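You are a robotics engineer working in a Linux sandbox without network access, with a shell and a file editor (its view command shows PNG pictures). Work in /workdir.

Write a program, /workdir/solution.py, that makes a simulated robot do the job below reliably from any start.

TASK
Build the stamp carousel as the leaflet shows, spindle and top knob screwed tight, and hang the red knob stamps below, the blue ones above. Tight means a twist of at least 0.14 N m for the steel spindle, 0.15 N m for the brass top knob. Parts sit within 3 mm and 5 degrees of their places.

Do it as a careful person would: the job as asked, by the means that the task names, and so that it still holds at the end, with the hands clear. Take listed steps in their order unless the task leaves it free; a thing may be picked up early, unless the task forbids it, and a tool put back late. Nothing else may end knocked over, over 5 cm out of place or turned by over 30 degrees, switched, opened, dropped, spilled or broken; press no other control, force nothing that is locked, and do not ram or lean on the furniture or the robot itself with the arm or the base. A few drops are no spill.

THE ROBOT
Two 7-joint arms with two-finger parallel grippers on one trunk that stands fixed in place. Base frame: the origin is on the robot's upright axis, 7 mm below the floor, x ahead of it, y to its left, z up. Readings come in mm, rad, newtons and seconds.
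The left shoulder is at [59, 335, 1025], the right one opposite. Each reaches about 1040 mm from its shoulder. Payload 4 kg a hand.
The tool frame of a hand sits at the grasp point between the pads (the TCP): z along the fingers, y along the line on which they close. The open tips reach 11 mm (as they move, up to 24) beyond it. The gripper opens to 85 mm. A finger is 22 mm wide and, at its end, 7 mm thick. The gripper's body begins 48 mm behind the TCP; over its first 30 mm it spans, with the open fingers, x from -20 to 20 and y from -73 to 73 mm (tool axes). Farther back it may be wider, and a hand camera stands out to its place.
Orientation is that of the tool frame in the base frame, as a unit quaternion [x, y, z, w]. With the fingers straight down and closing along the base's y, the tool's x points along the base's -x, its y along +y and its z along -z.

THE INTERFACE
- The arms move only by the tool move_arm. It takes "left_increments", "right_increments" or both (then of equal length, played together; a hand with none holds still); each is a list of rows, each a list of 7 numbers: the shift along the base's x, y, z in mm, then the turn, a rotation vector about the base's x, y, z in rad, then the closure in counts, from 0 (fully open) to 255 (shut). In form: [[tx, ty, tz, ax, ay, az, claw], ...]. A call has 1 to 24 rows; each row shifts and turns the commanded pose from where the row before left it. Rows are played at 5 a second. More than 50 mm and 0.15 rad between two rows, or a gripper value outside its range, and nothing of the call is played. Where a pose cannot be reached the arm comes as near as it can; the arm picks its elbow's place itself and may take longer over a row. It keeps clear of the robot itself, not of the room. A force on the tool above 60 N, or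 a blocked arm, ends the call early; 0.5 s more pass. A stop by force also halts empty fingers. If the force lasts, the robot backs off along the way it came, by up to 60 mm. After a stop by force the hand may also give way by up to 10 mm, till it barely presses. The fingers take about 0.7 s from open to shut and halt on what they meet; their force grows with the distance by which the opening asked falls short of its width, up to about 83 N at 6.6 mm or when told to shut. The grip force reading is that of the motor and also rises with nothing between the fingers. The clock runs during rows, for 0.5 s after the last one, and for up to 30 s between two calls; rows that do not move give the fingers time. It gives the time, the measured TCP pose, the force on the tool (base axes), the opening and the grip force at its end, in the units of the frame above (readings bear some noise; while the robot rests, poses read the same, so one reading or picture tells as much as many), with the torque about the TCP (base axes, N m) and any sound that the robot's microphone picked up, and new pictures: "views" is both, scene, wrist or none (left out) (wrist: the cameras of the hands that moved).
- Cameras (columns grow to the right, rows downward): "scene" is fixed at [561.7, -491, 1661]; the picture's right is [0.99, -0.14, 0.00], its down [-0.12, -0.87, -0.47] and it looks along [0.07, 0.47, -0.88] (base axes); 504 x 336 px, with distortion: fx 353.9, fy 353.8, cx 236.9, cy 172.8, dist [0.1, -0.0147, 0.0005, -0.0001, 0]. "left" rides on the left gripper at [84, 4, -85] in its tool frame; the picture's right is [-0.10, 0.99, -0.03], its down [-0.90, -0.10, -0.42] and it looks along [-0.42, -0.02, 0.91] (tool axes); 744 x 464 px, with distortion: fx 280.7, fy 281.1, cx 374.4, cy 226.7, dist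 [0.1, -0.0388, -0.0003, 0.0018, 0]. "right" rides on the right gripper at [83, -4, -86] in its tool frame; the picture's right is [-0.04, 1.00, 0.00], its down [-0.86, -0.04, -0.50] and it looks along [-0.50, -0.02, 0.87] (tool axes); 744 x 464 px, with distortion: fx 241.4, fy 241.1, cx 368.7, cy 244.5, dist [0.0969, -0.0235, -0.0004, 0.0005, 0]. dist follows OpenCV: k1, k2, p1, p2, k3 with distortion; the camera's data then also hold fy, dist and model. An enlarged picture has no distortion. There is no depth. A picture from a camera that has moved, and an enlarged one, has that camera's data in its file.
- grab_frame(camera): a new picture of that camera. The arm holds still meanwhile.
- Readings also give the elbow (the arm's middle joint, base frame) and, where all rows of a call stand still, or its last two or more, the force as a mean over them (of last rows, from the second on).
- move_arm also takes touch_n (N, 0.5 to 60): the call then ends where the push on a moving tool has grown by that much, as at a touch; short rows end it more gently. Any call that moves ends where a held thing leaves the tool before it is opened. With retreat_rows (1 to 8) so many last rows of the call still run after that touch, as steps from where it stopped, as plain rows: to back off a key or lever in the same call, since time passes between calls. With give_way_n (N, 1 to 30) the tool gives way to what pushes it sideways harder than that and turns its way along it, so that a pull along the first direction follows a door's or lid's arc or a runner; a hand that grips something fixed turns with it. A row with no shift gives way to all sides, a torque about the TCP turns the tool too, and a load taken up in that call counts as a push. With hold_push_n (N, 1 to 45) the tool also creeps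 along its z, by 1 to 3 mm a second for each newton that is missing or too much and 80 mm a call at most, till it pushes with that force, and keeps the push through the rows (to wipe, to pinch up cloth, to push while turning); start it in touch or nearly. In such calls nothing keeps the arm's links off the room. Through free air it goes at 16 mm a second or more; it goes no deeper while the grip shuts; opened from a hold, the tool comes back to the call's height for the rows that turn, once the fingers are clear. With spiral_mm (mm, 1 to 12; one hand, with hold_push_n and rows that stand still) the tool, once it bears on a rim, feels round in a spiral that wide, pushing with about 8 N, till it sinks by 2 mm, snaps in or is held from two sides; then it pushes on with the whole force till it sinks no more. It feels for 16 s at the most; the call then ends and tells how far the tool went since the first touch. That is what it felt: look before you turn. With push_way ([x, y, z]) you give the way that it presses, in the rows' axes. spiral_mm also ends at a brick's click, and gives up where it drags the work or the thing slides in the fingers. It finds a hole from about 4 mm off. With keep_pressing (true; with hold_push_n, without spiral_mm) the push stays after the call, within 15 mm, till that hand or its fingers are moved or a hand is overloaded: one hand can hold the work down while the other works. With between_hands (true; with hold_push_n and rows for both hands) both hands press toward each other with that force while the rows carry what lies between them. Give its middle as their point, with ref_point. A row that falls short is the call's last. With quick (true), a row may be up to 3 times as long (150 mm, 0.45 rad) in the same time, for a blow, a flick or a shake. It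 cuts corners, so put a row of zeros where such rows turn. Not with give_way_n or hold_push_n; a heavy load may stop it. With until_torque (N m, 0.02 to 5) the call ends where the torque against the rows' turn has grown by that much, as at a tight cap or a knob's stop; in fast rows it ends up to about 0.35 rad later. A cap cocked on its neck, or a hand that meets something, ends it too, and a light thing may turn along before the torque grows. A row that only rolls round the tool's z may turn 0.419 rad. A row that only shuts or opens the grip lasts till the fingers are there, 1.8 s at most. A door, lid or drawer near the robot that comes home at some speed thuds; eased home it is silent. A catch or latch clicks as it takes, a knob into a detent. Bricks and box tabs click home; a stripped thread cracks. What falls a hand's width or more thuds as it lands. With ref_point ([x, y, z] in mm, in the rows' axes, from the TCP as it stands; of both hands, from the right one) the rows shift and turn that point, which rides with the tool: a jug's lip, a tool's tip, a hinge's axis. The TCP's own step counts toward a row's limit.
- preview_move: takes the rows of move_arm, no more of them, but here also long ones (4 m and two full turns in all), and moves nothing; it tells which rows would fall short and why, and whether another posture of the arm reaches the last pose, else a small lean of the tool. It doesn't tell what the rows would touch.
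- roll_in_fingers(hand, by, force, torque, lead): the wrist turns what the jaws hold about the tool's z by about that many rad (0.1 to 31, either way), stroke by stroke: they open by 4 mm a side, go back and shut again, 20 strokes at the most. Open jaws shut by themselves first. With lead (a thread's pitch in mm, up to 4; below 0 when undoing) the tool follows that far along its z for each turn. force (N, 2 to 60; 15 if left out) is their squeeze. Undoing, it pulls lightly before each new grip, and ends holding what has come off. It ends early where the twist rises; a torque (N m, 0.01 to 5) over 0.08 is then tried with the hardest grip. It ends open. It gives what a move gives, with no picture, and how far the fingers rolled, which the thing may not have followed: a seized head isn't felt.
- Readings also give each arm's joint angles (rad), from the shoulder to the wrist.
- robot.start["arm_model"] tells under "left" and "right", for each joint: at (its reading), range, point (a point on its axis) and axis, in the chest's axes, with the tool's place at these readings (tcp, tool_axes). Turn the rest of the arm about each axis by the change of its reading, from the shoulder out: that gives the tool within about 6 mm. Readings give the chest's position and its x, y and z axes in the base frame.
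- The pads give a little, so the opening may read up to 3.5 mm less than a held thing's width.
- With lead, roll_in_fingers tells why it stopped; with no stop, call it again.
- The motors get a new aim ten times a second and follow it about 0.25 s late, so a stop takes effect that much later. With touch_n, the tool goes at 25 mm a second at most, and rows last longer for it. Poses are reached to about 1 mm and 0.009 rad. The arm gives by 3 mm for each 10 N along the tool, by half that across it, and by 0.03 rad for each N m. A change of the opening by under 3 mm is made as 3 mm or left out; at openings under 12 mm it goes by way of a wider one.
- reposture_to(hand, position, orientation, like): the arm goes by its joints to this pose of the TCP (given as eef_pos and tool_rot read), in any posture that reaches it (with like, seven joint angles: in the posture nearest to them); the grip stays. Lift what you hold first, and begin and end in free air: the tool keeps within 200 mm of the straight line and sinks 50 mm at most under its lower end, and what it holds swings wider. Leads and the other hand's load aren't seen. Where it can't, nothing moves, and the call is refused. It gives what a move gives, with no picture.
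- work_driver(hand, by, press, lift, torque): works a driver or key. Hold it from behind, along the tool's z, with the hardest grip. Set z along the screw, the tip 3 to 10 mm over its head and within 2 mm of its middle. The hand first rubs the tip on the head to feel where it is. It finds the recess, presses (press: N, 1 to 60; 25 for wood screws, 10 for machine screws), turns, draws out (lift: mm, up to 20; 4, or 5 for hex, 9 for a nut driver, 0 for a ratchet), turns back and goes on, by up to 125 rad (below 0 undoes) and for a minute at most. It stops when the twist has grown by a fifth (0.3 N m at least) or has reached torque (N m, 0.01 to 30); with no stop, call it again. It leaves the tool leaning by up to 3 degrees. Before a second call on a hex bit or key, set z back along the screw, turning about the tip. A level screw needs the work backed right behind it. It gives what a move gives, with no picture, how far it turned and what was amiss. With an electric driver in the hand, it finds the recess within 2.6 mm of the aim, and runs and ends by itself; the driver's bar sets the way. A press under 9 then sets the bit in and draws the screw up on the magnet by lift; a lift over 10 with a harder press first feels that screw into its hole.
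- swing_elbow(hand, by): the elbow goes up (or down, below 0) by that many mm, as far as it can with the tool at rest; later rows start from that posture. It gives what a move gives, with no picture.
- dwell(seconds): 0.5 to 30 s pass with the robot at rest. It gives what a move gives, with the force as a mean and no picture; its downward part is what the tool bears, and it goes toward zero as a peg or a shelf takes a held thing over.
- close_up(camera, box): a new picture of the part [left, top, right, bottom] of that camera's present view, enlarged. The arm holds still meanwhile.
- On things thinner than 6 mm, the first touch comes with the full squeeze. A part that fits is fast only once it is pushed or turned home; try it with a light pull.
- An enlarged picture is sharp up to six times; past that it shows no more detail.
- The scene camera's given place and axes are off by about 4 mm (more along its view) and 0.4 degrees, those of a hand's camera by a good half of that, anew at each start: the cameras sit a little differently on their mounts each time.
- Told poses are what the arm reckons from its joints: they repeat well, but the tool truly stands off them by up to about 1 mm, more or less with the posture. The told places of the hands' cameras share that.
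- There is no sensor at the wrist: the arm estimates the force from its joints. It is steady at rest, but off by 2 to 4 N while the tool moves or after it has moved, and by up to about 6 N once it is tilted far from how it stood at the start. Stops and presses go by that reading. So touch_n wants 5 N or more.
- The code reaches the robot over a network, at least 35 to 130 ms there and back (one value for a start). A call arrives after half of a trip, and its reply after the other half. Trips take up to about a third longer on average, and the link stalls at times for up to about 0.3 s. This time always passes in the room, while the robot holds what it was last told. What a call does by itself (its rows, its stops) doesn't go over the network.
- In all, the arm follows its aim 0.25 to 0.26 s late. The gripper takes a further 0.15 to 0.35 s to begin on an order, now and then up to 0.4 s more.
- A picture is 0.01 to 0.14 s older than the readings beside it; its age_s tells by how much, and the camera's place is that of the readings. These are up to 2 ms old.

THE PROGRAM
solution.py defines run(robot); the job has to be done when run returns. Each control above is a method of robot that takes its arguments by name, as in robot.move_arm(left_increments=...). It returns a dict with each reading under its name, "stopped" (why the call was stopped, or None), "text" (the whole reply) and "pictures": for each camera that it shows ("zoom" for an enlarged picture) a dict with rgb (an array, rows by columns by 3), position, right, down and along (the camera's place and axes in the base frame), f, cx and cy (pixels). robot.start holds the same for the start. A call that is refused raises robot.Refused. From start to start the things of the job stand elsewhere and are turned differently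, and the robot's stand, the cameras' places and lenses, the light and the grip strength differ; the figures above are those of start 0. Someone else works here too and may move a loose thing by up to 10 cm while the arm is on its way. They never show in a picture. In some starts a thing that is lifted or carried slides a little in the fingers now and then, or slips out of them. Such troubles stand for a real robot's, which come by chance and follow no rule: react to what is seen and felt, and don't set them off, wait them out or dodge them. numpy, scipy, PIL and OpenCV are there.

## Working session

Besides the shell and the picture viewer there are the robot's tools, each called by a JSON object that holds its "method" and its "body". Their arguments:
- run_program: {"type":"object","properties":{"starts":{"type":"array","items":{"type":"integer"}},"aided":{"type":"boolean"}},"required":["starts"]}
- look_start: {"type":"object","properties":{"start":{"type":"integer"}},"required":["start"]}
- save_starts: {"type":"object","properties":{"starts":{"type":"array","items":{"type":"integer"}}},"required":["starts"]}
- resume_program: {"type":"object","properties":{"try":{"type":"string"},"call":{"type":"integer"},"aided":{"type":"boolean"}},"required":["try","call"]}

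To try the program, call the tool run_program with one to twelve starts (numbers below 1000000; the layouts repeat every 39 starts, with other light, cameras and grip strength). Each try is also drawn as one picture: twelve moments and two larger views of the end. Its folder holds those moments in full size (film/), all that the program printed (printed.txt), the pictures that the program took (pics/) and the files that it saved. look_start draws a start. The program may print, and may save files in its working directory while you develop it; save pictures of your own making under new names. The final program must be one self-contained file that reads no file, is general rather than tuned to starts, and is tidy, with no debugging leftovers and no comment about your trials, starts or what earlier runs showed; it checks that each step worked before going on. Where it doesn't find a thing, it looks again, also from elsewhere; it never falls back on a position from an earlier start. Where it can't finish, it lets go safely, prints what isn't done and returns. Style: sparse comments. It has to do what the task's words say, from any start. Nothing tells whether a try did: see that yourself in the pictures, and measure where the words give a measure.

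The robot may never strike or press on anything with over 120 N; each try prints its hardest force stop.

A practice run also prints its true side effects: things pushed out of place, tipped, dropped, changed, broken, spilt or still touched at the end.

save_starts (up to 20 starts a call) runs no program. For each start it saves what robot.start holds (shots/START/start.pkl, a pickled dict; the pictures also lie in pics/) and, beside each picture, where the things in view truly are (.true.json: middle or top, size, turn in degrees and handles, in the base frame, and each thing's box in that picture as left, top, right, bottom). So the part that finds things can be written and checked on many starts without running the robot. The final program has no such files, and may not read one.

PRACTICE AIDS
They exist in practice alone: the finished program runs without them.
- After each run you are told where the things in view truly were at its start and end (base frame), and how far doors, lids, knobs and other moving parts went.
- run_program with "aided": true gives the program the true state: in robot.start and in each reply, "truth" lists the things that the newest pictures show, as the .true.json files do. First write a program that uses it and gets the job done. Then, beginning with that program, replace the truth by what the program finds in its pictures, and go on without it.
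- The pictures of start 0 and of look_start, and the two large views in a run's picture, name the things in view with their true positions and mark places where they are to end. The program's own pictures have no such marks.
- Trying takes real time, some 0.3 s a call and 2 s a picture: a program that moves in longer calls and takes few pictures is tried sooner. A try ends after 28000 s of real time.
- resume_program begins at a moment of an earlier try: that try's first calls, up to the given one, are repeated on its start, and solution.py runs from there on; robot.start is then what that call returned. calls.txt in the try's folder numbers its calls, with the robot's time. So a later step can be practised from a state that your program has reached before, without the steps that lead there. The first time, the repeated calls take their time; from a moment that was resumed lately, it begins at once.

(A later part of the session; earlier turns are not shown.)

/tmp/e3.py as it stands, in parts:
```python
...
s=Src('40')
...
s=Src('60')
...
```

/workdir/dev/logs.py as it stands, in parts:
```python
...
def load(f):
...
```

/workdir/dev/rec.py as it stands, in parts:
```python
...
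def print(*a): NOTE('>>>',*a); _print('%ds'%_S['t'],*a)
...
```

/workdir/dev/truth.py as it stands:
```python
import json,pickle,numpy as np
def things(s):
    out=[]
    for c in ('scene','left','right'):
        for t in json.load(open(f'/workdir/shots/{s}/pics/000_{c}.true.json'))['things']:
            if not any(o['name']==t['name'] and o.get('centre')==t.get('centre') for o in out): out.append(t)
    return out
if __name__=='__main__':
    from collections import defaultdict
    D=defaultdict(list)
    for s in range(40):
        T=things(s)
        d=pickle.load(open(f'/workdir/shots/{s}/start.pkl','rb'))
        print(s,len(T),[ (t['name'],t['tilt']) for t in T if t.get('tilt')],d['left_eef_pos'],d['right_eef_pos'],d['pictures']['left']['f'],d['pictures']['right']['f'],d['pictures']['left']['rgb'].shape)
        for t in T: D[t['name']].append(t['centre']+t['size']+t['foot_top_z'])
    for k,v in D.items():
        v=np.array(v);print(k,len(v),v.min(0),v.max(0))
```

{"method": "run_program", "body": {"starts": [36,2,3,4,5,6,7,8,9,10,11,13], "aided": true}}

```text
start 36: the program ran to its end; ended at 1391 s after 575 calls; force stops 0; side effects: none; picture: runs/018_start36/film.png
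truly, at the start (base frame, mm): iron carousel foot middle [447.0, 11.0, 774.0], turned 176.0 degrees; brass spacer tube middle [314.0, 207.0, 781.0], turned 1.0 degrees; large slotted wheel middle [476.0, 314.0, 768.0], turned -85.0 degrees; red knob stamp middle [347.0, -85.0, 787.0], turned 104.0 degrees; red knob stamp middle [348.0, -170.0, 787.0], turned -44.0 degrees; red knob stamp middle [409.0, -323.0, 787.0], turned 157.0 degrees; red knob stamp middle [274.0, 18.0, 782.0], turned 92.0 degrees; red knob stamp middle [485.0, -83.0, 787.0], turned 69.0 degrees; black spacer tube middle [316.0, 136.0, 786.0], turned 87.0 degrees; small slotted wheel middle [337.0, 310.0, 768.0], turned -42.0 degrees; blue knob stamp middle [513.0, -318.0, 787.0], turned 171.0 degrees; blue knob stamp middle [537.0, -120.0, 787.0], turned -92.0 degrees; blue knob stamp middle [303.0, -99.0, 787.0], turned -48.0 degrees; blue knob stamp middle [659.0, -173.0, 762.0], turned 69.0 degrees; steel spindle middle [530.0, 109.0, 847.0], turned -122.0 degrees; brass top knob middle [304.0, 95.0, 769.0], turned -54.0 degrees
truly, at the end (base frame, mm): iron carousel foot middle [448.0, 12.0, 774.0], turned 175.0 degrees; large slotted wheel middle [448.0, 12.0, 857.0], turned -95.0 degrees; red knob stamp middle [443.0, -46.0, 836.0], turned 69.0 degrees; red knob stamp middle [392.0, -2.0, 836.0], turned -46.0 degrees; red knob stamp middle [501.0, -12.0, 836.0], turned 148.0 degrees; red knob stamp middle [418.0, 61.0, 836.0], turned -102.0 degrees; red knob stamp middle [486.0, 55.0, 836.0], turned 58.0 degrees; black spacer tube middle [447.0, 11.0, 897.0], turned 103.0 degrees; small slotted wheel middle [447.0, 11.0, 938.0], turned -94.0 degrees; blue knob stamp middle [450.0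, 50.0, 917.0], turned -58.0 degrees; blue knob stamp middle [486.0, 9.0, 917.0], turned -141.0 degrees; blue knob stamp middle [445.0, -26.0, 917.0], turned -21.0 degrees; blue knob stamp middle [659.0, -173.0, 762.0], turned 69.0 degrees; steel spindle middle [448.0, 12.0, 870.0], turned 133.0 degrees; brass top knob middle [448.0, 12.0, 962.0], turned -127.0 degrees
987s Trying again: the part left the fingers.
1148s Trying again: there is no room to grasp the blue stamp.
1148s Trying again: there is no room to grasp the blue stamp.
1148s Trying again: there is no room to grasp the blue stamp.
1284s Trying again: there is no room to grasp the blue stamp.
1284s Trying again: there is no room to grasp the blue stamp.
1284s Trying again: there is no room to grasp the blue stamp.
1338s Trying again: there is no room to grasp the blue stamp.
1338s Trying again: there is no room to grasp the blue stamp.
1338s Trying again: there is no room to grasp the blue stamp.
1389s Trying again: there is no room to grasp the blue stamp.
1389s Trying again: there is no room to grasp the blue stamp.
1389s Stopped: there is no room to grasp the blue stamp.
1389s Not done: 1 of the blue stamps are not in place.

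start 2: the program ran to its end; ended at 1113 s after 430 calls; force stops 0; side effects: none; picture: runs/018_start2/film.png
truly, at the start (base frame, mm): iron carousel foot middle [518.0, 64.0, 763.0], turned -101.0 degrees; brass spacer tube middle [431.0, 154.0, 771.0], turned 65.0 degrees; large slotted wheel middle [597.0, 294.0, 758.0], turned 35.0 degrees; red knob stamp middle [544.0, -342.0, 769.0], turned -79.0 degrees; red knob stamp middle [458.0, -244.0, 776.0], turned 19.0 degrees; red knob stamp middle [363.0, -109.0, 772.0], turned 60.0 degrees; red knob stamp middle [620.0, 9.0, 776.0], turned -156.0 degrees; red knob stamp middle [399.0, 72.0, 776.0], turned 29.0 degrees; black spacer tube middle [696.0, 39.0, 768.0], turned 85.0 degrees; small slotted wheel middle [416.0, 331.0, 758.0], turned 121.0 degrees; blue knob stamp middle [648.0, -160.0, 776.0], turned -104.0 degrees; blue knob stamp middle [532.0, 165.0, 776.0], turned -4.0 degrees; blue knob stamp middle [397.0, -293.0, 769.0], turned 85.0 degrees; blue knob stamp middle [360.0, -31.0, 769.0], turned 36.0 degrees; steel spindle middle [655.0, 164.0, 837.0], turned 104.0 degrees; brass top knob middle [370.0, 199.0, 751.0], turned 112.0 degrees
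truly, at the end (base frame, mm): iron carousel foot middle [518.0, 64.0, 763.0], turned -112.0 degrees; brass spacer tube middle [518.0, 63.0, 811.0], turned 35.0 degrees; large slotted wheel middle [518.0, 63.0, 847.0], turned 110.0 degrees; red knob stamp middle [502.0, 7.0, 826.0], turned -51.0 degrees; red knob stamp middle [459.0, 61.0, 826.0], turned 22.0 degrees; red knob stamp middle [498.0, 119.0, 826.0], turned 109.0 degrees; red knob stamp middle [567.0, 30.0, 826.0], turned 169.0 degrees; red knob stamp middle [564.0, 100.0, 826.0], turned -39.0 degrees; black spacer tube middle [518.0, 64.0, 888.0], turned 71.0 degrees; small slotted wheel middle [518.0, 64.0, 929.0], turned 94.0 degrees; blue knob stamp middle [480.0, 61.0, 908.0], turned -130.0 degrees; blue knob stamp middle [515.0, 102.0, 908.0], turned -16.0 degrees; blue knob stamp middle [520.0, 25.0, 908.0], turned 144.0 degrees; blue knob stamp middle [557.0, 66.0, 908.0], turned 114.0 degrees; steel spindle middle [518.0, 64.0, 860.0], turned 115.0 degrees; brass top knob middle [518.0, 64.0, 954.0], turned 149.0 degrees
1113s The carousel is built and all stamps hang on it.

start 3: the program ran to its end; ended at 1091 s after 428 calls; force stops 0; side effects: none; picture: runs/018_start3/film.png
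truly, at the start (base frame, mm): iron carousel foot middle [448.0, 55.0, 760.0], turned -46.0 degrees; brass spacer tube middle [384.0, 195.0, 767.0], turned -110.0 degrees; large slotted wheel middle [569.0, 276.0, 754.0], turned 42.0 degrees; red knob stamp middle [478.0, -273.0, 773.0], turned 166.0 degrees; red knob stamp middle [550.0, -171.0, 773.0], turned 160.0 degrees; red knob stamp middle [339.0, -226.0, 768.0], turned 57.0 degrees; red knob stamp middle [386.0, -113.0, 773.0], turned -129.0 degrees; red knob stamp middle [610.0, -194.0, 773.0], turned 68.0 degrees; black spacer tube middle [573.0, 13.0, 772.0], turned 94.0 degrees; small slotted wheel middle [390.0, 297.0, 754.0], turned -7.0 degrees; blue knob stamp middle [386.0, -336.0, 765.0], turned 125.0 degrees; blue knob stamp middle [588.0, 70.0, 773.0], turned 25.0 degrees; blue knob stamp middle [466.0, -125.0, 773.0], turned 26.0 degrees; blue knob stamp middle [654.0, 1.0, 773.0], turned 74.0 degrees; steel spindle middle [639.0, 139.0, 833.0], turned 25.0 degrees; brass top knob middle [615.0, -90.0, 755.0], turned -131.0 degrees
truly, at the end (base frame, mm): iron carousel foot middle [446.0, 57.0, 760.0], turned -57.0 degrees; brass spacer tube middle [446.0, 57.0, 807.0], turned -105.0 degrees; large slotted wheel middle [447.0, 56.0, 843.0], turned 122.0 degrees; red knob stamp middle [501.0, 36.0, 822.0], turned 159.0 degrees; red knob stamp middle [442.0, -2.0, 822.0], turned 170.0 degrees; red knob stamp middle [484.0, 102.0, 822.0], turned 62.0 degrees; red knob stamp middle [416.0, 106.0, 822.0], turned -156.0 degrees; red knob stamp middle [390.0, 42.0, 822.0], turned 95.0 degrees; black spacer tube middle [447.0, 57.0, 884.0], turned 84.0 degrees; small slotted wheel middle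 [447.0, 57.0, 925.0], turned -39.0 degrees; blue knob stamp middle [477.0, 33.0, 904.0], turned 57.0 degrees; blue knob stamp middle [417.0, 81.0, 904.0], turned 32.0 degrees; blue knob stamp middle [422.0, 27.0, 904.0], turned 33.0 degrees; blue knob stamp middle [471.0, 86.0, 904.0], turned -25.0 degrees; steel spindle middle [446.0, 57.0, 856.0], turned 56.0 degrees; brass top knob middle [446.0, 57.0, 950.0], turned -41.0 degrees
1091s The carousel is built and all stamps hang on it.

start 4: the program did not end by itself; ended at 53 s after 32 calls; force stops 0; side effects: none; picture: runs/018_start4/film.png
truly, at the start (base frame, mm): iron carousel foot middle [354.0, -82.0, 758.0], turned 7.0 degrees; brass spacer tube middle [458.0, 52.0, 765.0], turned -95.0 degrees; large slotted wheel middle [550.0, 212.0, 752.0], turned -5.0 degrees; red knob stamp middle [387.0, 92.0, 771.0], turned -144.0 degrees; red knob stamp middle [304.0, -377.0, 771.0], turned 98.0 degrees; red knob stamp middle [481.0, -416.0, 763.0], turned 120.0 degrees; red knob stamp middle [552.0, -73.0, 771.0], turned 88.0 degrees; red knob stamp middle [438.0, -243.0, 771.0], turned 76.0 degrees; black spacer tube middle [366.0, -204.0, 770.0], turned 17.0 degrees; small slotted wheel middle [380.0, 218.0, 752.0], turned -7.0 degrees; blue knob stamp middle [605.0, -68.0, 771.0], turned -16.0 degrees; blue knob stamp middle [556.0, -329.0, 771.0], turned 72.0 degrees; blue knob stamp middle [394.0, -362.0, 771.0], turned -63.0 degrees; blue knob stamp middle [475.0, -111.0, 771.0], turned 43.0 degrees; steel spindle middle [578.0, 39.0, 833.0], turned -93.0 degrees; brass top knob middle [311.0, 296.0, 745.0], turned -57.0 degrees
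truly, at the end (base frame, mm): iron carousel foot middle [354.0, -82.0, 758.0], turned 7.0 degrees; brass spacer tube middle [458.0, 52.0, 765.0], turned -95.0 degrees; large slotted wheel middle [550.0, 212.0, 752.0], turned -5.0 degrees; red knob stamp middle [387.0, 92.0, 771.0], turned -144.0 degrees; red knob stamp middle [304.0, -377.0, 771.0], turned 98.0 degrees; red knob stamp middle [481.0, -416.0, 763.0], turned 120.0 degrees; red knob stamp middle [552.0, -73.0, 771.0], turned 88.0 degrees; red knob stamp middle [438.0, -243.0, 771.0], turned 76.0 degrees; black spacer tube middle [366.0, -204.0, 770.0], turned 17.0 degrees; small slotted wheel middle [380.0, 218.0, 752.0], turned -7.0 degrees; blue knob stamp middle [605.0, -68.0, 771.0], turned -16.0 degrees; blue knob stamp middle [556.0, -329.0, 771.0], turned 72.0 degrees; blue knob stamp middle [394.0, -362.0, 771.0], turned -63.0 degrees; blue knob stamp middle [475.0, -111.0, 771.0], turned 43.0 degrees; steel spindle middle [578.0, 39.0, 833.0], turned -93.0 degrees; brass top knob middle [311.0, 296.0, 745.0], turned -57.0 degrees

start 5: the program ran to its end; ended at 1403 s after 617 calls; force stops 0; side effects: none; picture: runs/018_start5/film.png
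truly, at the start (base frame, mm): iron carousel foot middle [550.0, 48.0, 762.0], turned -92.0 degrees; brass spacer tube middle [551.0, 240.0, 770.0], turned 123.0 degrees; large slotted wheel middle [629.0, 348.0, 756.0], turned -3.0 degrees; red knob stamp middle [439.0, 27.0, 775.0], turned -21.0 degrees; red knob stamp middle [400.0, -72.0, 775.0], turned 139.0 degrees; red knob stamp middle [640.0, -78.0, 775.0], turned 46.0 degrees; red knob stamp middle [550.0, -84.0, 775.0], turned 141.0 degrees; red knob stamp middle [416.0, -275.0, 775.0], turned 176.0 degrees; black spacer tube middle [467.0, -36.0, 775.0], turned 10.0 degrees; small slotted wheel middle [434.0, 245.0, 756.0], turned -52.0 degrees; blue knob stamp middle [631.0, -193.0, 775.0], turned 177.0 degrees; blue knob stamp middle [619.0, -248.0, 775.0], turned -15.0 degrees; blue knob stamp middle [662.0, -247.0, 775.0], turned -10.0 degrees; blue knob stamp middle [490.0, -284.0, 775.0], turned -119.0 degrees; steel spindle middle [663.0, 135.0, 836.0], turned -52.0 degrees; brass top knob middle [676.0, 10.0, 757.0], turned -57.0 degrees
truly, at the end (base frame, mm): iron carousel foot middle [551.0, 49.0, 762.0], turned -106.0 degrees; brass spacer tube middle [552.0, 49.0, 810.0], turned 112.0 degrees; large slotted wheel middle [551.0, 49.0, 846.0], turned -64.0 degrees; red knob stamp middle [562.0, 107.0, 825.0], turned 40.0 degrees; red knob stamp middle [610.0, 58.0, 825.0], turned 178.0 degrees; red knob stamp middle [577.0, -5.0, 825.0], turned 86.0 degrees; red knob stamp middle [509.0, 7.0, 825.0], turned 95.0 degrees; red knob stamp middle [499.0, 76.0, 825.0], turned 163.0 degrees; black spacer tube middle [552.0, 49.0, 887.0], turned 85.0 degrees; small slotted wheel middle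 [551.0, 49.0, 928.0], turned -64.0 degrees; blue knob stamp middle [586.0, 66.0, 906.0], turned -156.0 degrees; blue knob stamp middle [534.0, 84.0, 906.0], turned -110.0 degrees; blue knob stamp middle [517.0, 32.0, 906.0], turned 1.0 degrees; blue knob stamp middle [568.0, 14.0, 906.0], turned -34.0 degrees; steel spindle middle [551.0, 49.0, 859.0], turned 127.0 degrees; brass top knob middle [551.0, 49.0, 953.0], turned 122.0 degrees
986s Trying again: the part left the fingers.
1212s Trying again: the red stamp did not slide into its slot.
1363s Trying again: the red stamp is not where it was.
1368s Trying again: the red stamp is not where it was.
1402s The carousel is built and all stamps hang on it.

start 6: the program ran to its end; ended at 1054 s after 399 calls; force stops 0; side effects: none; picture: runs/018_start6/film.png
truly, at the start (base frame, mm): iron carousel foot middle [493.0, -13.0, 768.0], turned 77.0 degrees; brass spacer tube middle [486.0, 75.0, 776.0], turned 64.0 degrees; large slotted wheel middle [543.0, 275.0, 763.0], turned 44.0 degrees; red knob stamp middle [370.0, 51.0, 781.0], turned 136.0 degrees; red knob stamp middle [474.0, -218.0, 781.0], turned 79.0 degrees; red knob stamp middle [598.0, -323.0, 781.0], turned -117.0 degrees; red knob stamp middle [405.0, -340.0, 781.0], turned -162.0 degrees; red knob stamp middle [347.0, -37.0, 781.0], turned 10.0 degrees; black spacer tube middle [318.0, 38.0, 773.0], turned -28.0 degrees; small slotted wheel middle [367.0, 231.0, 763.0], turned 93.0 degrees; blue knob stamp middle [570.0, -285.0, 781.0], turned -152.0 degrees; blue knob stamp middle [600.0, -72.0, 781.0], turned -142.0 degrees; blue knob stamp middle [405.0, -132.0, 781.0], turned -91.0 degrees; blue knob stamp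 middle [620.0, -142.0, 781.0], turned 105.0 degrees; steel spindle middle [571.0, 91.0, 843.0], turned -137.0 degrees; brass top knob middle [307.0, -151.0, 756.0], turned -76.0 degrees
truly, at the end (base frame, mm): iron carousel foot middle [492.0, -13.0, 768.0], turned 72.0 degrees; brass spacer tube middle [492.0, -12.0, 817.0], turned 146.0 degrees; large slotted wheel middle [492.0, -13.0, 853.0], turned 9.0 degrees; red knob stamp middle [502.0, 46.0, 831.0], turned 139.0 degrees; red knob stamp middle [518.0, -66.0, 831.0], turned 121.0 degrees; red knob stamp middle [550.0, -4.0, 831.0], turned -64.0 degrees; red knob stamp middle [439.0, 15.0, 831.0], turned -172.0 degrees; red knob stamp middle [450.0, -54.0, 831.0], turned 10.0 degrees; black spacer tube middle [492.0, -13.0, 894.0], turned -36.0 degrees; small slotted wheel middle [492.0, -13.0, 936.0], turned 26.0 degrees; blue knob stamp middle [527.0, 4.0, 914.0], turned -156.0 degrees; blue knob stamp middle [456.0, -30.0, 914.0], turned -116.0 degrees; blue knob stamp middle [509.0, -48.0, 914.0], turned 116.0 degrees; blue knob stamp middle [475.0, 22.0, 914.0], turned -168.0 degrees; steel spindle middle [492.0, -13.0, 866.0], turned -49.0 degrees; brass top knob middle [492.0, -13.0, 961.0], turned -4.0 degrees
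1053s The carousel is built and all stamps hang on it.

start 7: the program ran to its end; ended at 1052 s after 443 calls; force stops 0; side effects: none; picture: runs/018_start7/film.png
truly, at the start (base frame, mm): iron carousel foot middle [503.0, -55.0, 759.0], turned 9.0 degrees; brass spacer tube middle [462.0, 243.0, 767.0], turned -140.0 degrees; large slotted wheel middle [550.0, 332.0, 753.0], turned -161.0 degrees; red knob stamp middle [333.0, -92.0, 772.0], turned -28.0 degrees; red knob stamp middle [268.0, -262.0, 768.0], turned 105.0 degrees; red knob stamp middle [296.0, 41.0, 768.0], turned 19.0 degrees; red knob stamp middle [302.0, -151.0, 772.0], turned 58.0 degrees; red knob stamp middle [563.0, -195.0, 772.0], turned -44.0 degrees; black spacer tube middle [352.0, 133.0, 772.0], turned -17.0 degrees; small slotted wheel middle [382.0, 359.0, 753.0], turned -107.0 degrees; blue knob stamp middle [535.0, 144.0, 772.0], turned -133.0 degrees; blue knob stamp middle [419.0, -219.0, 772.0], turned 162.0 degrees; blue knob stamp middle [466.0, -159.0, 772.0], turned 5.0 degrees; blue knob stamp middle [507.0, -242.0, 772.0], turned 140.0 degrees; steel spindle middle [591.0, 151.0, 835.0], turned 10.0 degrees; brass top knob middle [333.0, 86.0, 754.0], turned 160.0 degrees
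truly, at the end (base frame, mm): iron carousel foot middle [502.0, -53.0, 759.0], turned 3.0 degrees; brass spacer tube middle [502.0, -53.0, 808.0], turned -149.0 degrees; large slotted wheel middle [502.0, -52.0, 845.0], turned -86.0 degrees; red knob stamp middle [561.0, -67.0, 823.0], turned -86.0 degrees; red knob stamp middle [535.0, -2.0, 823.0], turned 88.0 degrees; red knob stamp middle [464.0, -7.0, 823.0], turned 30.0 degrees; red knob stamp middle [507.0, -112.0, 823.0], turned 32.0 degrees; red knob stamp middle [447.0, -76.0, 823.0], turned -9.0 degrees; black spacer tube middle [502.0, -53.0, 887.0], turned -55.0 degrees; small slotted wheel middle [503.0, -53.0, 928.0], turned 149.0 degrees; blue knob stamp middle [469.0, -33.0, 907.0], turned -119.0 degrees; blue knob stamp middle [523.0, -18.0, 907.0], turned 176.0 degrees; blue knob stamp middle [536.0, -74.0, 907.0], turned 93.0 degrees; blue knob stamp middle [482.0, -86.0, 907.0], turned 169.0 degrees; steel spindle middle [502.0, -53.0, 858.0], turned 47.0 degrees; brass top knob middle [502.0, -53.0, 954.0], turned -165.0 degrees
301s Trying again: the brass tube is not where it was.
1051s The carousel is built and all stamps hang on it.

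start 8: the program did not end by itself; ended at 52 s after 32 calls; force stops 0; side effects: none; picture: runs/018_start8/film.png
truly, at the start (base frame, mm): iron carousel foot middle [430.0, 96.0, 773.0], turned -102.0 degrees; brass spacer tube middle [561.0, -12.0, 781.0], turned 122.0 degrees; large slotted wheel middle [455.0, 353.0, 768.0], turned 66.0 degrees; red knob stamp middle [540.0, 142.0, 786.0], turned 107.0 degrees; red knob stamp middle [355.0, -130.0, 786.0], turned 135.0 degrees; red knob stamp middle [378.0, -206.0, 786.0], turned 25.0 degrees; red knob stamp middle [514.0, -73.0, 786.0], turned 59.0 degrees; red knob stamp middle [287.0, 99.0, 782.0], turned 64.0 degrees; black spacer tube middle [601.0, 85.0, 786.0], turned 92.0 degrees; small slotted wheel middle [309.0, 338.0, 768.0], turned 142.0 degrees; blue knob stamp middle [428.0, 216.0, 786.0], turned 137.0 degrees; blue knob stamp middle [578.0, -104.0, 786.0], turned 171.0 degrees; blue knob stamp middle [559.0, -152.0, 786.0], turned 141.0 degrees; blue knob stamp middle [409.0, -84.0, 786.0], turned -151.0 degrees; steel spindle middle [515.0, 251.0, 846.0], turned -123.0 degrees; brass top knob middle [302.0, 2.0, 761.0], turned 166.0 degrees
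truly, at the end (base frame, mm): iron carousel foot middle [430.0, 96.0, 773.0], turned -102.0 degrees; brass spacer tube middle [561.0, -12.0, 781.0], turned 122.0 degrees; large slotted wheel middle [455.0, 353.0, 768.0], turned 66.0 degrees; red knob stamp middle [540.0, 142.0, 786.0], turned 107.0 degrees; red knob stamp middle [355.0, -130.0, 786.0], turned 135.0 degrees; red knob stamp middle [378.0, -206.0, 786.0], turned 25.0 degrees; red knob stamp middle [514.0, -73.0, 786.0], turned 59.0 degrees; red knob stamp middle [287.0, 99.0, 782.0], turned 64.0 degrees; black spacer tube middle [601.0, 85.0, 786.0], turned 92.0 degrees; small slotted wheel middle [309.0, 338.0, 768.0], turned 142.0 degrees; blue knob stamp middle [428.0, 216.0, 786.0], turned 137.0 degrees; blue knob stamp middle [578.0, -104.0, 786.0], turned 171.0 degrees; blue knob stamp middle [559.0, -152.0, 786.0], turned 141.0 degrees; blue knob stamp middle [409.0, -84.0, 786.0], turned -151.0 degrees; steel spindle middle [515.0, 251.0, 846.0], turned -123.0 degrees; brass top knob middle [302.0, 2.0, 761.0], turned 166.0 degrees

start 9: the program ran to its end; ended at 1011 s after 433 calls; force stops 0; side effects: none; picture: runs/018_start9/film.png
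truly, at the start (base frame, mm): iron carousel foot middle [487.0, -76.0, 758.0], turned -83.0 degrees; brass spacer tube middle [322.0, -52.0, 766.0], turned 146.0 degrees; large slotted wheel middle [561.0, 253.0, 753.0], turned 150.0 degrees; red knob stamp middle [307.0, -281.0, 772.0], turned 171.0 degrees; red knob stamp middle [571.0, -393.0, 772.0], turned 29.0 degrees; red knob stamp middle [432.0, -418.0, 772.0], turned -20.0 degrees; red knob stamp middle [278.0, -400.0, 768.0], turned -104.0 degrees; red knob stamp middle [572.0, -173.0, 772.0], turned -85.0 degrees; black spacer tube middle [395.0, 109.0, 771.0], turned -123.0 degrees; small slotted wheel middle [369.0, 285.0, 751.0], turned -108.0 degrees; blue knob stamp middle [486.0, -281.0, 772.0], turned 166.0 degrees; blue knob stamp middle [324.0, -114.0, 772.0], turned -121.0 degrees; blue knob stamp middle [499.0, -421.0, 772.0], turned -31.0 degrees; blue knob stamp middle [363.0, -281.0, 772.0], turned 42.0 degrees; steel spindle middle [576.0, 16.0, 835.0], turned 30.0 degrees; brass top knob middle [390.0, 71.0, 754.0], turned -119.0 degrees
truly, at the end (base frame, mm): iron carousel foot middle [487.0, -76.0, 758.0], turned -91.0 degrees; brass spacer tube middle [487.0, -77.0, 808.0], turned 153.0 degrees; large slotted wheel middle [488.0, -77.0, 845.0], turned 136.0 degrees; red knob stamp middle [548.0, -85.0, 823.0], turned 58.0 degrees; red knob stamp middle [433.0, -105.0, 823.0], turned 71.0 degrees; red knob stamp middle [498.0, -136.0, 823.0], turned 19.0 degrees; red knob stamp middle [444.0, -33.0, 823.0], turned 4.0 degrees; red knob stamp middle [514.0, -21.0, 823.0], turned 23.0 degrees; black spacer tube middle [487.0, -76.0, 888.0], turned -101.0 degrees; small slotted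 wheel middle [487.0, -76.0, 930.0], turned 118.0 degrees; blue knob stamp middle [469.0, -41.0, 908.0], turned 74.0 degrees; blue knob stamp middle [522.0, -57.0, 908.0], turned -167.0 degrees; blue knob stamp middle [451.0, -95.0, 908.0], turned -19.0 degrees; blue knob stamp middle [506.0, -112.0, 908.0], turned 114.0 degrees; steel spindle middle [487.0, -76.0, 859.0], turned -138.0 degrees; brass top knob middle [487.0, -76.0, 956.0], turned 42.0 degrees
1010s The carousel is built and all stamps hang on it.

start 10: the program ran to its end; ended at 1138 s after 454 calls; force stops 0; side effects: none; picture: runs/018_start10/film.png
truly, at the start (base frame, mm): iron carousel foot middle [575.0, -72.0, 757.0], turned -73.0 degrees; brass spacer tube middle [387.0, -232.0, 765.0], turned -143.0 degrees; large slotted wheel middle [581.0, 157.0, 752.0], turned 89.0 degrees; red knob stamp middle [416.0, -66.0, 771.0], turned -119.0 degrees; red knob stamp middle [311.0, -360.0, 771.0], turned -142.0 degrees; red knob stamp middle [311.0, -48.0, 766.0], turned -22.0 degrees; red knob stamp middle [528.0, -386.0, 771.0], turned 92.0 degrees; red knob stamp middle [333.0, -264.0, 771.0], turned -10.0 degrees; black spacer tube middle [358.0, 77.0, 770.0], turned -137.0 degrees; small slotted wheel middle [408.0, 239.0, 752.0], turned 92.0 degrees; blue knob stamp middle [341.0, -136.0, 771.0], turned -50.0 degrees; blue knob stamp middle [583.0, -246.0, 771.0], turned -55.0 degrees; blue knob stamp middle [521.0, -310.0, 771.0], turned 137.0 degrees; blue knob stamp middle [602.0, -344.0, 771.0], turned 98.0 degrees; steel spindle middle [607.0, 37.0, 834.0], turned 100.0 degrees; brass top knob middle [427.0, -128.0, 753.0], turned -94.0 degrees
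truly, at the end (base frame, mm): iron carousel foot middle [574.0, -71.0, 757.0], turned -76.0 degrees; brass spacer tube middle [574.0, -71.0, 807.0], turned 50.0 degrees; large slotted wheel middle [574.0, -71.0, 844.0], turned 80.0 degrees; red knob stamp middle [586.0, -11.0, 822.0], turned -143.0 degrees; red knob stamp middle [601.0, -126.0, 822.0], turned 139.0 degrees; red knob stamp middle [634.0, -63.0, 822.0], turned -147.0 degrees; red knob stamp middle [530.0, -113.0, 822.0], turned 76.0 degrees; red knob stamp middle [521.0, -42.0, 822.0], turned -39.0 degrees; black spacer tube middle [574.0, -71.0, 886.0], turned -170.0 degrees; small slotted wheel middle [574.0, -71.0, 929.0], turned 169.0 degrees; blue knob stamp middle [582.0, -32.0, 907.0], turned -31.0 degrees; blue knob stamp middle [535.0, -64.0, 907.0], turned -95.0 degrees; blue knob stamp middle [567.0, -110.0, 907.0], turned -174.0 degrees; blue knob stamp middle [613.0, -78.0, 907.0], turned 71.0 degrees; steel spindle middle [574.0, -71.0, 857.0], turned 39.0 degrees; brass top knob middle [574.0, -71.0, 954.0], turned 173.0 degrees
1137s The carousel is built and all stamps hang on it.

start 11: the program ran to its end; ended at 1153 s after 474 calls; force stops 0; side effects: none; picture: runs/018_start11/film.png
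truly, at the start (base frame, mm): iron carousel foot middle [497.0, 76.0, 764.0], turned -95.0 degrees; brass spacer tube middle [373.0, -54.0, 772.0], turned 98.0 degrees; large slotted wheel middle [504.0, 451.0, 757.0], turned 178.0 degrees; red knob stamp middle [303.0, 150.0, 769.0], turned 135.0 degrees; red knob stamp middle [509.0, -267.0, 769.0], turned 96.0 degrees; red knob stamp middle [594.0, 64.0, 777.0], turned 48.0 degrees; red knob stamp middle [346.0, 75.0, 777.0], turned -1.0 degrees; red knob stamp middle [608.0, -154.0, 777.0], turned 19.0 degrees; black spacer tube middle [611.0, 160.0, 776.0], turned 27.0 degrees; small slotted wheel middle [330.0, 328.0, 759.0], turned -77.0 degrees; blue knob stamp middle [315.0, -1.0, 769.0], turned 94.0 degrees; blue knob stamp middle [362.0, 3.0, 777.0], turned 136.0 degrees; blue knob stamp middle [432.0, -51.0, 777.0], turned -73.0 degrees; blue knob stamp middle [560.0, 6.0, 777.0], turned 10.0 degrees; steel spindle middle [579.0, 233.0, 837.0], turned -50.0 degrees; brass top knob middle [494.0, 260.0, 760.0], turned 168.0 degrees
truly, at the end (base frame, mm): iron carousel foot middle [497.0, 78.0, 764.0], turned -109.0 degrees; brass spacer tube middle [497.0, 78.0, 811.0], turned 97.0 degrees; large slotted wheel middle [497.0, 79.0, 846.0], turned -130.0 degrees; red knob stamp middle [500.0, 137.0, 825.0], turned 162.0 degrees; red knob stamp middle [527.0, 30.0, 825.0], turned 53.0 degrees; red knob stamp middle [552.0, 94.0, 825.0], turned 18.0 degrees; red knob stamp middle [443.0, 100.0, 825.0], turned 22.0 degrees; red knob stamp middle [460.0, 34.0, 825.0], turned 9.0 degrees; black spacer tube middle [497.0, 79.0, 887.0], turned -7.0 degrees; small slotted wheel middle [497.0, 79.0,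 927.0], turned -129.0 degrees; blue knob stamp middle [526.0, 55.0, 906.0], turned 130.0 degrees; blue knob stamp middle [467.0, 103.0, 906.0], turned 173.0 degrees; blue knob stamp middle [520.0, 108.0, 906.0], turned -142.0 degrees; blue knob stamp middle [473.0, 49.0, 906.0], turned -14.0 degrees; steel spindle middle [497.0, 78.0, 859.0], turned -3.0 degrees; brass top knob middle [497.0, 78.0, 951.0], turned -146.0 degrees
468s Trying again: the red stamp is not where it was.
1153s The carousel is built and all stamps hang on it.

start 13: the program did not end by itself; ended at 52 s after 32 calls; force stops 0; side effects: none; picture: runs/018_start13/film.png
truly, at the start (base frame, mm): iron carousel foot middle [486.0, 67.0, 763.0], turned -84.0 degrees; brass spacer tube middle [366.0, 204.0, 771.0], turned 50.0 degrees; large slotted wheel middle [542.0, 291.0, 757.0], turned -44.0 degrees; red knob stamp middle [346.0, -184.0, 768.0], turned -1.0 degrees; red knob stamp middle [472.0, -127.0, 776.0], turned -77.0 degrees; red knob stamp middle [350.0, -12.0, 773.0], turned 44.0 degrees; red knob stamp middle [345.0, 73.0, 772.0], turned -78.0 degrees; red knob stamp middle [655.0, 26.0, 776.0], turned 143.0 degrees; black spacer tube middle [611.0, 83.0, 775.0], turned 99.0 degrees; small slotted wheel middle [413.0, 399.0, 756.0], turned 105.0 degrees; blue knob stamp middle [511.0, -63.0, 776.0], turned 55.0 degrees; blue knob stamp middle [479.0, -32.0, 776.0], turned 58.0 degrees; blue knob stamp middle [398.0, -190.0, 776.0], turned -120.0 degrees; blue knob stamp middle [549.0, -303.0, 768.0], turned 51.0 degrees; steel spindle middle [594.0, 167.0, 836.0], turned -10.0 degrees; brass top knob middle [369.0, 113.0, 758.0], turned -4.0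 degrees
truly, at the end (base frame, mm): iron carousel foot middle [486.0, 67.0, 763.0], turned -84.0 degrees; brass spacer tube middle [366.0, 204.0, 771.0], turned 50.0 degrees; large slotted wheel middle [542.0, 291.0, 757.0], turned -44.0 degrees; red knob stamp middle [346.0, -184.0, 768.0], turned -1.0 degrees; red knob stamp middle [472.0, -127.0, 776.0], turned -77.0 degrees; red knob stamp middle [350.0, -12.0, 773.0], turned 44.0 degrees; red knob stamp middle [345.0, 73.0, 772.0], turned -78.0 degrees; red knob stamp middle [655.0, 26.0, 776.0], turned 143.0 degrees; black spacer tube middle [611.0, 83.0, 775.0], turned 99.0 degrees; small slotted wheel middle [413.0, 399.0, 756.0], turned 105.0 degrees; blue knob stamp middle [511.0, -63.0, 776.0], turned 55.0 degrees; blue knob stamp middle [479.0, -32.0, 776.0], turned 58.0 degrees; blue knob stamp middle [398.0, -190.0, 776.0], turned -120.0 degrees; blue knob stamp middle [549.0, -303.0, 768.0], turned 51.0 degrees; steel spindle middle [594.0, 167.0, 836.0], turned -10.0 degrees; brass top knob middle [369.0, 113.0, 758.0], turned -4.0 degrees
```

```bash
cd /workdir; for n in 4 8 13; do ls -la runs/018_start$n | head -12; tail -5 runs/018_start$n/printed.txt; tail -3 runs/018_start$n/notes.txt; tail -2 runs/018_start$n/calls.txt | cut -c1-200; done; free -m; nproc; cat /sys/fs/cgroup/memory.max /sys/fs/cgroup/memory.events /sys/fs/cgroup/memory.peak 2>/dev/null; df -h /workdir | tail -1
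```

```text
total 9460
drwxr-xr-x  4 agent agent    4096 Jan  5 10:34 .
drwxr-xr-x 49 agent agent    4096 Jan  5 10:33 ..
-rw-r--r--  1 agent agent     615 Jan  1  1970 calls.txt
drwxr-xr-x  2 agent agent    4096 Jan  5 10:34 film
-rw-r--r--  1 agent agent 1409158 Jan  1  1970 film.png
-rw-r--r--  1 agent agent 8155262 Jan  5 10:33 log.pkl
-rw-r--r--  1 agent agent     261 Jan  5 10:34 notes.txt
drwxr-xr-x  2 agent agent    4096 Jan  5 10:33 pics
-rw-r--r--  1 agent agent       0 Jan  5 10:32 printed.txt
-rw-r--r--  1 agent agent   86273 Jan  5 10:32 solution.py
32 53s       cand red stamp 0.664 0.637 [389.2 92.3 771.1] 1.8
32 53s       cand red stamp 0.656 0.654 [440.0 -243.0 770.8] 0.282
32 53s       cand red stamp 0.569 0.596 [482.7 -415.6 762.9] 1.6
31 49.9 s close_up
32 53.1 s move_arm
total 9756
drwxr-xr-x  4 agent agent    4096 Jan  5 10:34 .
drwxr-xr-x 49 agent agent    4096 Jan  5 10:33 ..
-rw-r--r--  1 agent agent     615 Jan  1  1970 calls.txt
drwxr-xr-x  2 agent agent    4096 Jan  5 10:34 film
-rw-r--r--  1 agent agent 1400304 Jan  1  1970 film.png
-rw-r--r--  1 agent agent 8473090 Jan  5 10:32 log.pkl
-rw-r--r--  1 agent agent     396 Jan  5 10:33 notes.txt
drwxr-xr-x  2 agent agent    4096 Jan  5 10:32 pics
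-rw-r--r--  1 agent agent       0 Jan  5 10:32 printed.txt
-rw-r--r--  1 agent agent   86273 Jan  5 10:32 solution.py
32 51s       cand red stamp 0.563 0.56 [379.4 -206.7 788.0] 0.679
32 51s       cand red stamp 0.412 0.529 [287.5 97.3 781.9] 17.9
32 51s       cand large wheel 0.654 0.707 [456.3 352.6 767.1] 0.253
31 48.3 s close_up
32 51.5 s move_arm
total 8516
drwxr-xr-x  4 agent agent    4096 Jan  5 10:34 .
drwxr-xr-x 49 agent agent    4096 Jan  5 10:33 ..
-rw-r--r--  1 agent agent     615 Jan  1  1970 calls.txt
drwxr-xr-x  2 agent agent    4096 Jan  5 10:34 film
-rw-r--r--  1 agent agent 1321199 Jan  1  1970 film.png
-rw-r--r--  1 agent agent 7283815 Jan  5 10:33 log.pkl
-rw-r--r--  1 agent agent       0 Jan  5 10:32 notes.txt
drwxr-xr-x  2 agent agent    4096 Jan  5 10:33 pics
-rw-r--r--  1 agent agent       0 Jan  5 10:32 printed.txt
-rw-r--r--  1 agent agent   86273 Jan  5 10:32 solution.py
31 48.9 s close_up
32 52.1 s move_arm
               total        used        free      shared  buff/cache   available
Mem:            3983         375        3416          13         423        3608
Swap:              0           0           0
2
/dev/vda        252G  6.5G   75G   8% /
```

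```bash
cd /workdir && grep -v cand runs/018_start36/notes.txt | awk '$2+0>=960' | cut -c1-170 | head -70
```

```text
339 963s inspect blue stamp 0.661 [659.3 -173.9 761.4] 91.6
348 971s inspect blue stamp 0.702 [304.1 -98.8 786.7] 0.109
348 971s fetch blue stamp 0.000192 0.621 0.622
351 979s pick blue stamp right 0 [513.2 -318.5 807.4] [0.4 0.7 0.0] 0.836
356 987s      ! move_arm stopped in row 7 (right hand): the held thing left the tool; the comma
356 987s >>> Trying again: the part left the fingers.
384 1037s   watch [0.6 0.9 0.7] [0.5 -0.1 -1.6] (0.56 0.44 0.14 0.7 0.78 0.78 0.7) (-23.2 -95.0)
384 1037s     hung 0 [-0.2 -0.2 29.2] 0.119 0.735 189 0.714
384 1037s     hung 1 [0.3 0.1 29.3] 0.346 0.778 173 0.635
384 1037s     hung 2 [0.5 0.2 29.3] 0.375 0.764 172 0.599
384 1037s     hung 3 [-0.3 0.2 29.2] 0.0306 0.793 170 0.577
384 1037s     hung 4 [0.1 0.4 29.4] 0.379 0.776 164 0.627
384 1037s again [0.0 0.0 0.0] ()
393 1057s inspect blue stamp 0.628 [515.0 -237.8 769.3] 93.1
393 1057s fetch blue stamp 0.476 0.914 1.5
399 1073s pick blue stamp left 0 [304.4 -98.4 807.9] [-1.3 -0.9 -0.0] 0.757
406 1082s   watch [-0.6 -0.7 -1.1] [0.4 1.3 -2.0] (0.59 0.37 0.12 0.65 0.75 0.79 0.76) (-23.2 -95.2)
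406 1082s   sight 0.831 [0.0 0.4 0.5] 0.453
410 1087s   watch [-0.2 0.2 -0.0] [0.3 -0.3 -2.1] (0.58 0.44 0.14 0.68 0.6 0.73 0.73) (-23.2 -95.0)
410 1087s   sight 0.766 [-0.2 -0.1 -0.2] 0.697
414 1093s   watch [0.0 -0.2 -0.1] [0.6 -0.2 -2.3] (0.56 0.39 0.13 0.72 0.57 0.71 0.71) (-23.2 -95.1)
414 1093s   sight 0.733 [0.1 0.3 0.1] 0.174
414 1093s   slid 0 0.96 [0.1 -1.2 0.8]
419 1100s   watch [0.0 0.1 0.2] [0.4 -0.2 -2.1] (0.54 0.49 0.13 0.74 0.49 0.75 0.78) (-23.2 -95.0)
419 1100s     hung 0 [-0.6 -0.0 29.0] 0.175 0.755 195 0.682
419 1100s     hung 2 [11.7 -0.1 29.7] 0.0517 0.316 42 0
419 1100s fetch blue stamp 0.000125 0.647 0.664
425 1117s pick blue stamp right 0 [538.2 -120.4 807.7] [0.2 0.3 0.1] 0.836
432 1126s   watch [-1.0 -0.4 0.5] [0.0 0.3 -0.8] (0.55 0.42 0.15 0.67 0.61 0.69 0.74) (-23.3 -95.1)
432 1126s   sight 0.804 [0.7 -0.4 0.4] 0.735
436 1131s   watch [0.1 -0.2 -0.5] [1.2 0.2 -0.6] (0.55 0.38 0.16 0.69 0.63 0.7 0.71) (-23.3 -95.1)
436 1131s   sight 0.775 [-0.4 -0.1 -0.2] 0.343
439 1135s   watch [-0.1 0.4 0.2] [1.1 0.2 -1.1] (0.55 0.39 0.09 0.69 0.64 0.7 0.7) (-23.3 -95.0)
439 1135s   sight 0.771 [0.6 -0.0 0.1] 0.47
443 1142s   watch [0.3 -0.0 -0.1] [1.1 0.5 -0.6] (0.48 0.4 0.11 0.69 0.68 0.68 0.73) (-23.3 -95.0)
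443 1142s   sight 0.667 [-0.7 0.1 -0.1] 0.489
443 1142s   slid 1 0.884 [-1.2 -0.4 -0.6]
448 1148s   watch [0.0 -0.0 0.1] [0.8 0.2 -0.9] (0.5 0.4 0.11 0.68 0.65 0.68 0.75) (-23.3 -95.1)
448 1148s     hung 0 [4.8 -0.0 29.6] 0.0786 0.344 46 0
448 1148s     hung 1 [0.0 0.3 29.3] 0.138 0.688 203 0.714
448 1148s fetch blue stamp 1000.0 0.67 8.7
448 1148s move over blue stamp 1001.2 0.678
448 1148s move over blue stamp 1.7 0.826
448 1148s >>> Trying again: there is no room to grasp the blue stamp.
448 1148s fetch blue stamp 1000.0 0.783 8.8
448 1148s move over blue stamp 1001.2 0.678
448 1148s move over blue stamp 3.2 0.826
448 1148s >>> Trying again: there is no room to grasp the blue stamp.
448 1148s fetch blue stamp 1000.0 1.9 9.9
448 1148s move over blue stamp 1001.2 0.678
448 1148s move over blue stamp 2.9 0.826
448 1148s >>> Trying again: there is no room to grasp the blue stamp.
474 1203s   watch [0.9 0.3 0.4] [0.5 -0.6 -1.1] (0.54 0.43 0.15 0.7 0.51 0.7 0.68) (-23.3 -95.1)
474 1203s     hung 0 [-0.1 -0.2 29.3] 0.141 0.736 188 0.714
474 1203s     hung 1 [0.1 -0.1 29.4] 0.292 0.793 162 0.647
474 1203s     hung 2 [0.2 0.3 29.4] 0.28 0.705 172 0.613
474 1203s     hung 3 [-0.3 0.4 29.3] 0.137 0.802 172 0.569
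474 1203s     hung 4 [0.2 0.5 29.4] 0.328 0.77 165 0.637
474 1203s     hung 0 [-0.4 0.1 29.3] 0.104 0.712 162 0.653
474 1203s     hung 1 [0.0 0.2 29.2] 0.0227 0.686 255 0.682
474 1203s again [0.0 0.0 0.0] ()
474 1203s fetch blue stamp 1000.0 2.3 10.3
474 1203s move over blue stamp 3.3 0.838
477 1214s pick blue stamp right 0.838 [528.6 -253.3 769.1] [0.6 -1.3 -0.5] 0.814
484 1226s put down blue stamp [532.0 -272.0 757.4] 0.661
486 1230s      ! move_arm stopped in row 9 (right hand): the force on the tool changed by as muc
498 1244s inspect blue stamp 0.731 [529.4 -272.4 786.1] 0.166
498 1244s fetch blue stamp 1.6 3.8 5.5
501 1250s pick blue stamp right 0 [529.4 -272.4 806.3] [-0.3 0.4 0.2] 0.844
508 1261s   watch [-0.8 -1.0 -0.8] [0.2 -0.2 -0.2] (0.49 0.4 0.05 0.7 0.5 0.61 0.64) (-23.3 -95.0)
```

View /workdir/runs/018_start36/film.png

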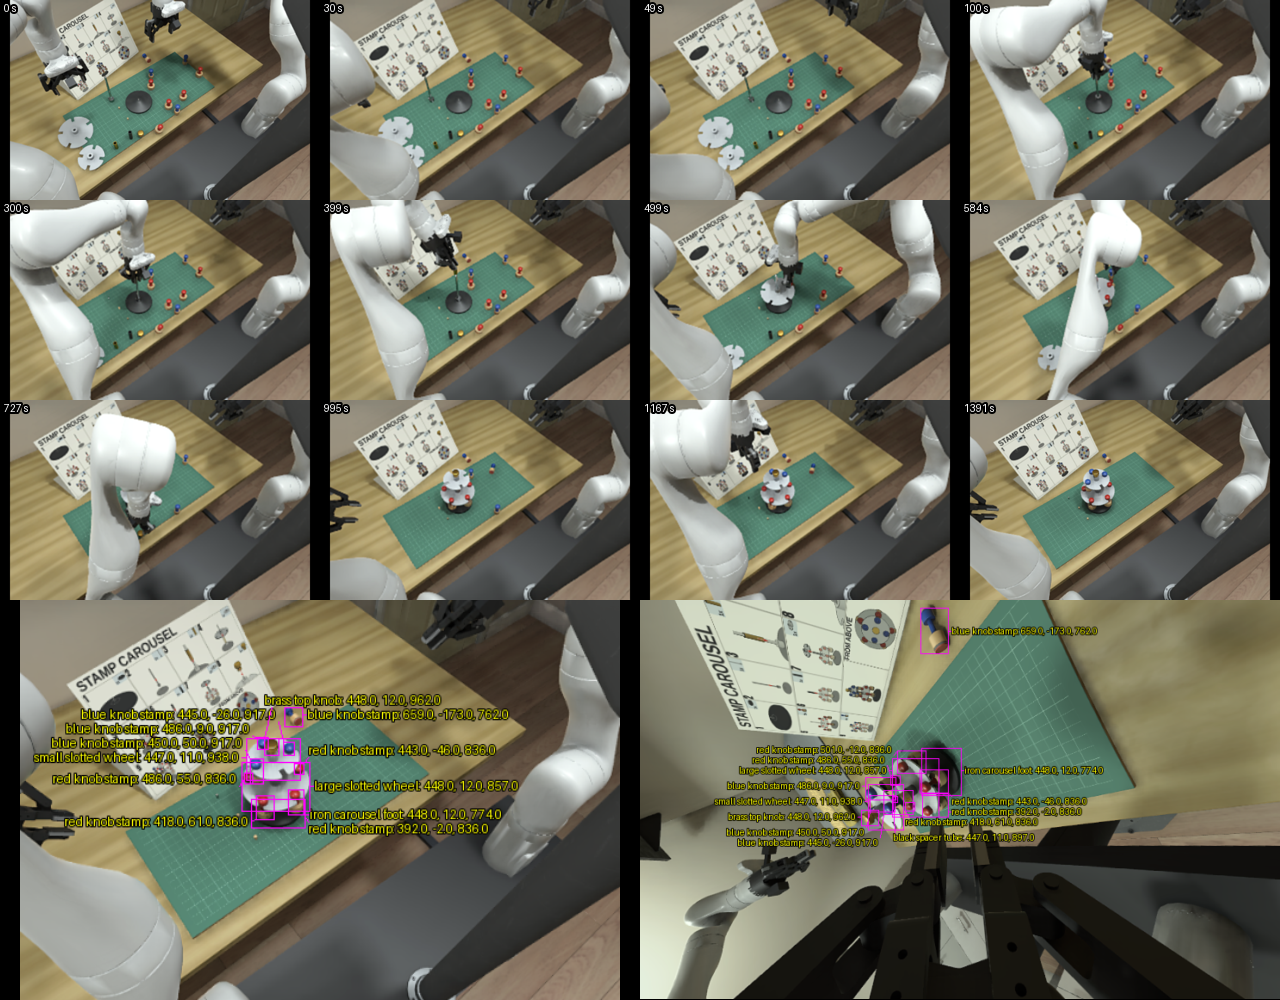

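```bash
cd /workdir && python3 - <<'EOF'
import json,glob,numpy as np
names=set()
for d in sorted(glob.glob('shots/*'),key=lambda s:int(s.split('/')[-1])):
    T=[]
    for f in glob.glob(d+'/pics/*.true.json')+glob.glob(d+'/*.true.json'):
        j=json.load(open(f)); T+= j if isinstance(j,list) else j.get('things',[])
    for t in T: names.add(t['name'])
print(names); print(T[0])
EOF
ls shots | wc -l; sed -n 1,40p dev/t_plan.py
```

```text
{'green project board', 'large slotted wheel', 'brass spacer tube', 'small slotted wheel', 'red knob stamp', 'blue knob stamp', 'steel spindle', 'black spacer tube', 'iron carousel foot', 'brass top knob'}
{'name': 'iron carousel foot', 'centre': [639.0, 5.0, 771.0], 'size': [122.0, 122.0, 33.0], 'yaw': 92.0, 'tilt': 0, 'foot_top_z': [754.0, 787.0], 'box': [250, 179, 282, 205]}
40
# dry planning over all layouts from truth
exec(open('/workdir/dev/off.py').read())
import pickle
from truth import things
def NOTE(*a): pass
def world(n):
    r=_R(); r.start=pickle.load(open(f'/workdir/shots/{n}/start.pkl','rb')); job=Job(r); T=[t for t in things(n) if t['name'] in SH]; b=job.bench
    ft=[t for t in T if 'foot' in t['name']][0]; s=b.scale=ft['size'][0]/132; z=ft['foot_top_z'][0]
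    b.parts=[Part(SH[t['name']],Pose([*t['centre'][:2],t['foot_top_z'][0]],turn(UP*t['yaw']*DEG)),s) for t in T]
    b.foot=[p for p in b.parts if p.shape is FOOT][0]; b.foot.pose=Pose(b.foot.pose.p)
    b.mat=Pose(b.foot.pose.p); b.half=np.array([190.,400]); b.bare=b.mat.to_world(square(130,20))
    for p in b.parts: p.quality=1; p.inspected=True
    return job
for n in map(int,sys.argv[1:]):
    try: job=world(n)
    except IndexError: continue
    out=[]; t0=time.time()
    def NOTE(*a):
        if a[0]=='fetch': out.append('%s %.1f/%.1f/%.1f'%(a[1][:3],*a[2:]))
    def pick(arm,part,slant): out[-1]+=arm.side[0].upper()+'%g'%slant; job.p=part
    def move_over(part,then): out[-1]+=' RELAY'; part.pose=Pose([400,then.sign*200,part.pose.p[2]])
    job.pick=pick; job.move_over=move_over
    for shape in SEAT:
        if not job.loose(shape): p=Part(shape,Pose([0,0,0]),job.bench.scale); job.bench.parts.append(p)
        else:
            try: job.fetch(shape,[[job.on_axis(52 if shape is SPINDLE else 231),job.on_axis(SEAT[shape])]])
            except Trouble as e: out.append('FAIL')
            p=job.loose(shape)[0]
        p.pose=Pose(job.on_axis(SEAT[shape]).p); job.built[shape]=p
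        for w,st in ((LARGE_WHEEL,RED_STAMP),(SMALL_WHEEL,BLUE_STAMP)):
            if (w,shape) in((LARGE_WHEEL,LARGE_WHEEL),(SMALL_WHEEL,KNOB)):
                wh=job.built[w]
                while job.loose(st) and sum(o is wh for o,_ in job.hung)<w.slots:
                    sl=[k for k in range(w.slots) if (wh,k) not in job.hung]
                    try: _,j=job.fetch(st,[[hanging(wh,k,w.radius-w.place+st.radius+9,5),hanging(wh,k)] for k in sl])
                    except Trouble: out.append('FAIL'); break
                    job.p.pose=hanging(wh,sl[j]); job.hung[wh,sl[j]]=job.p
    print(n,job.bench.foot.pose.p[:2],'%.0fs'%(time.time()-t0),', '.join(out))
```

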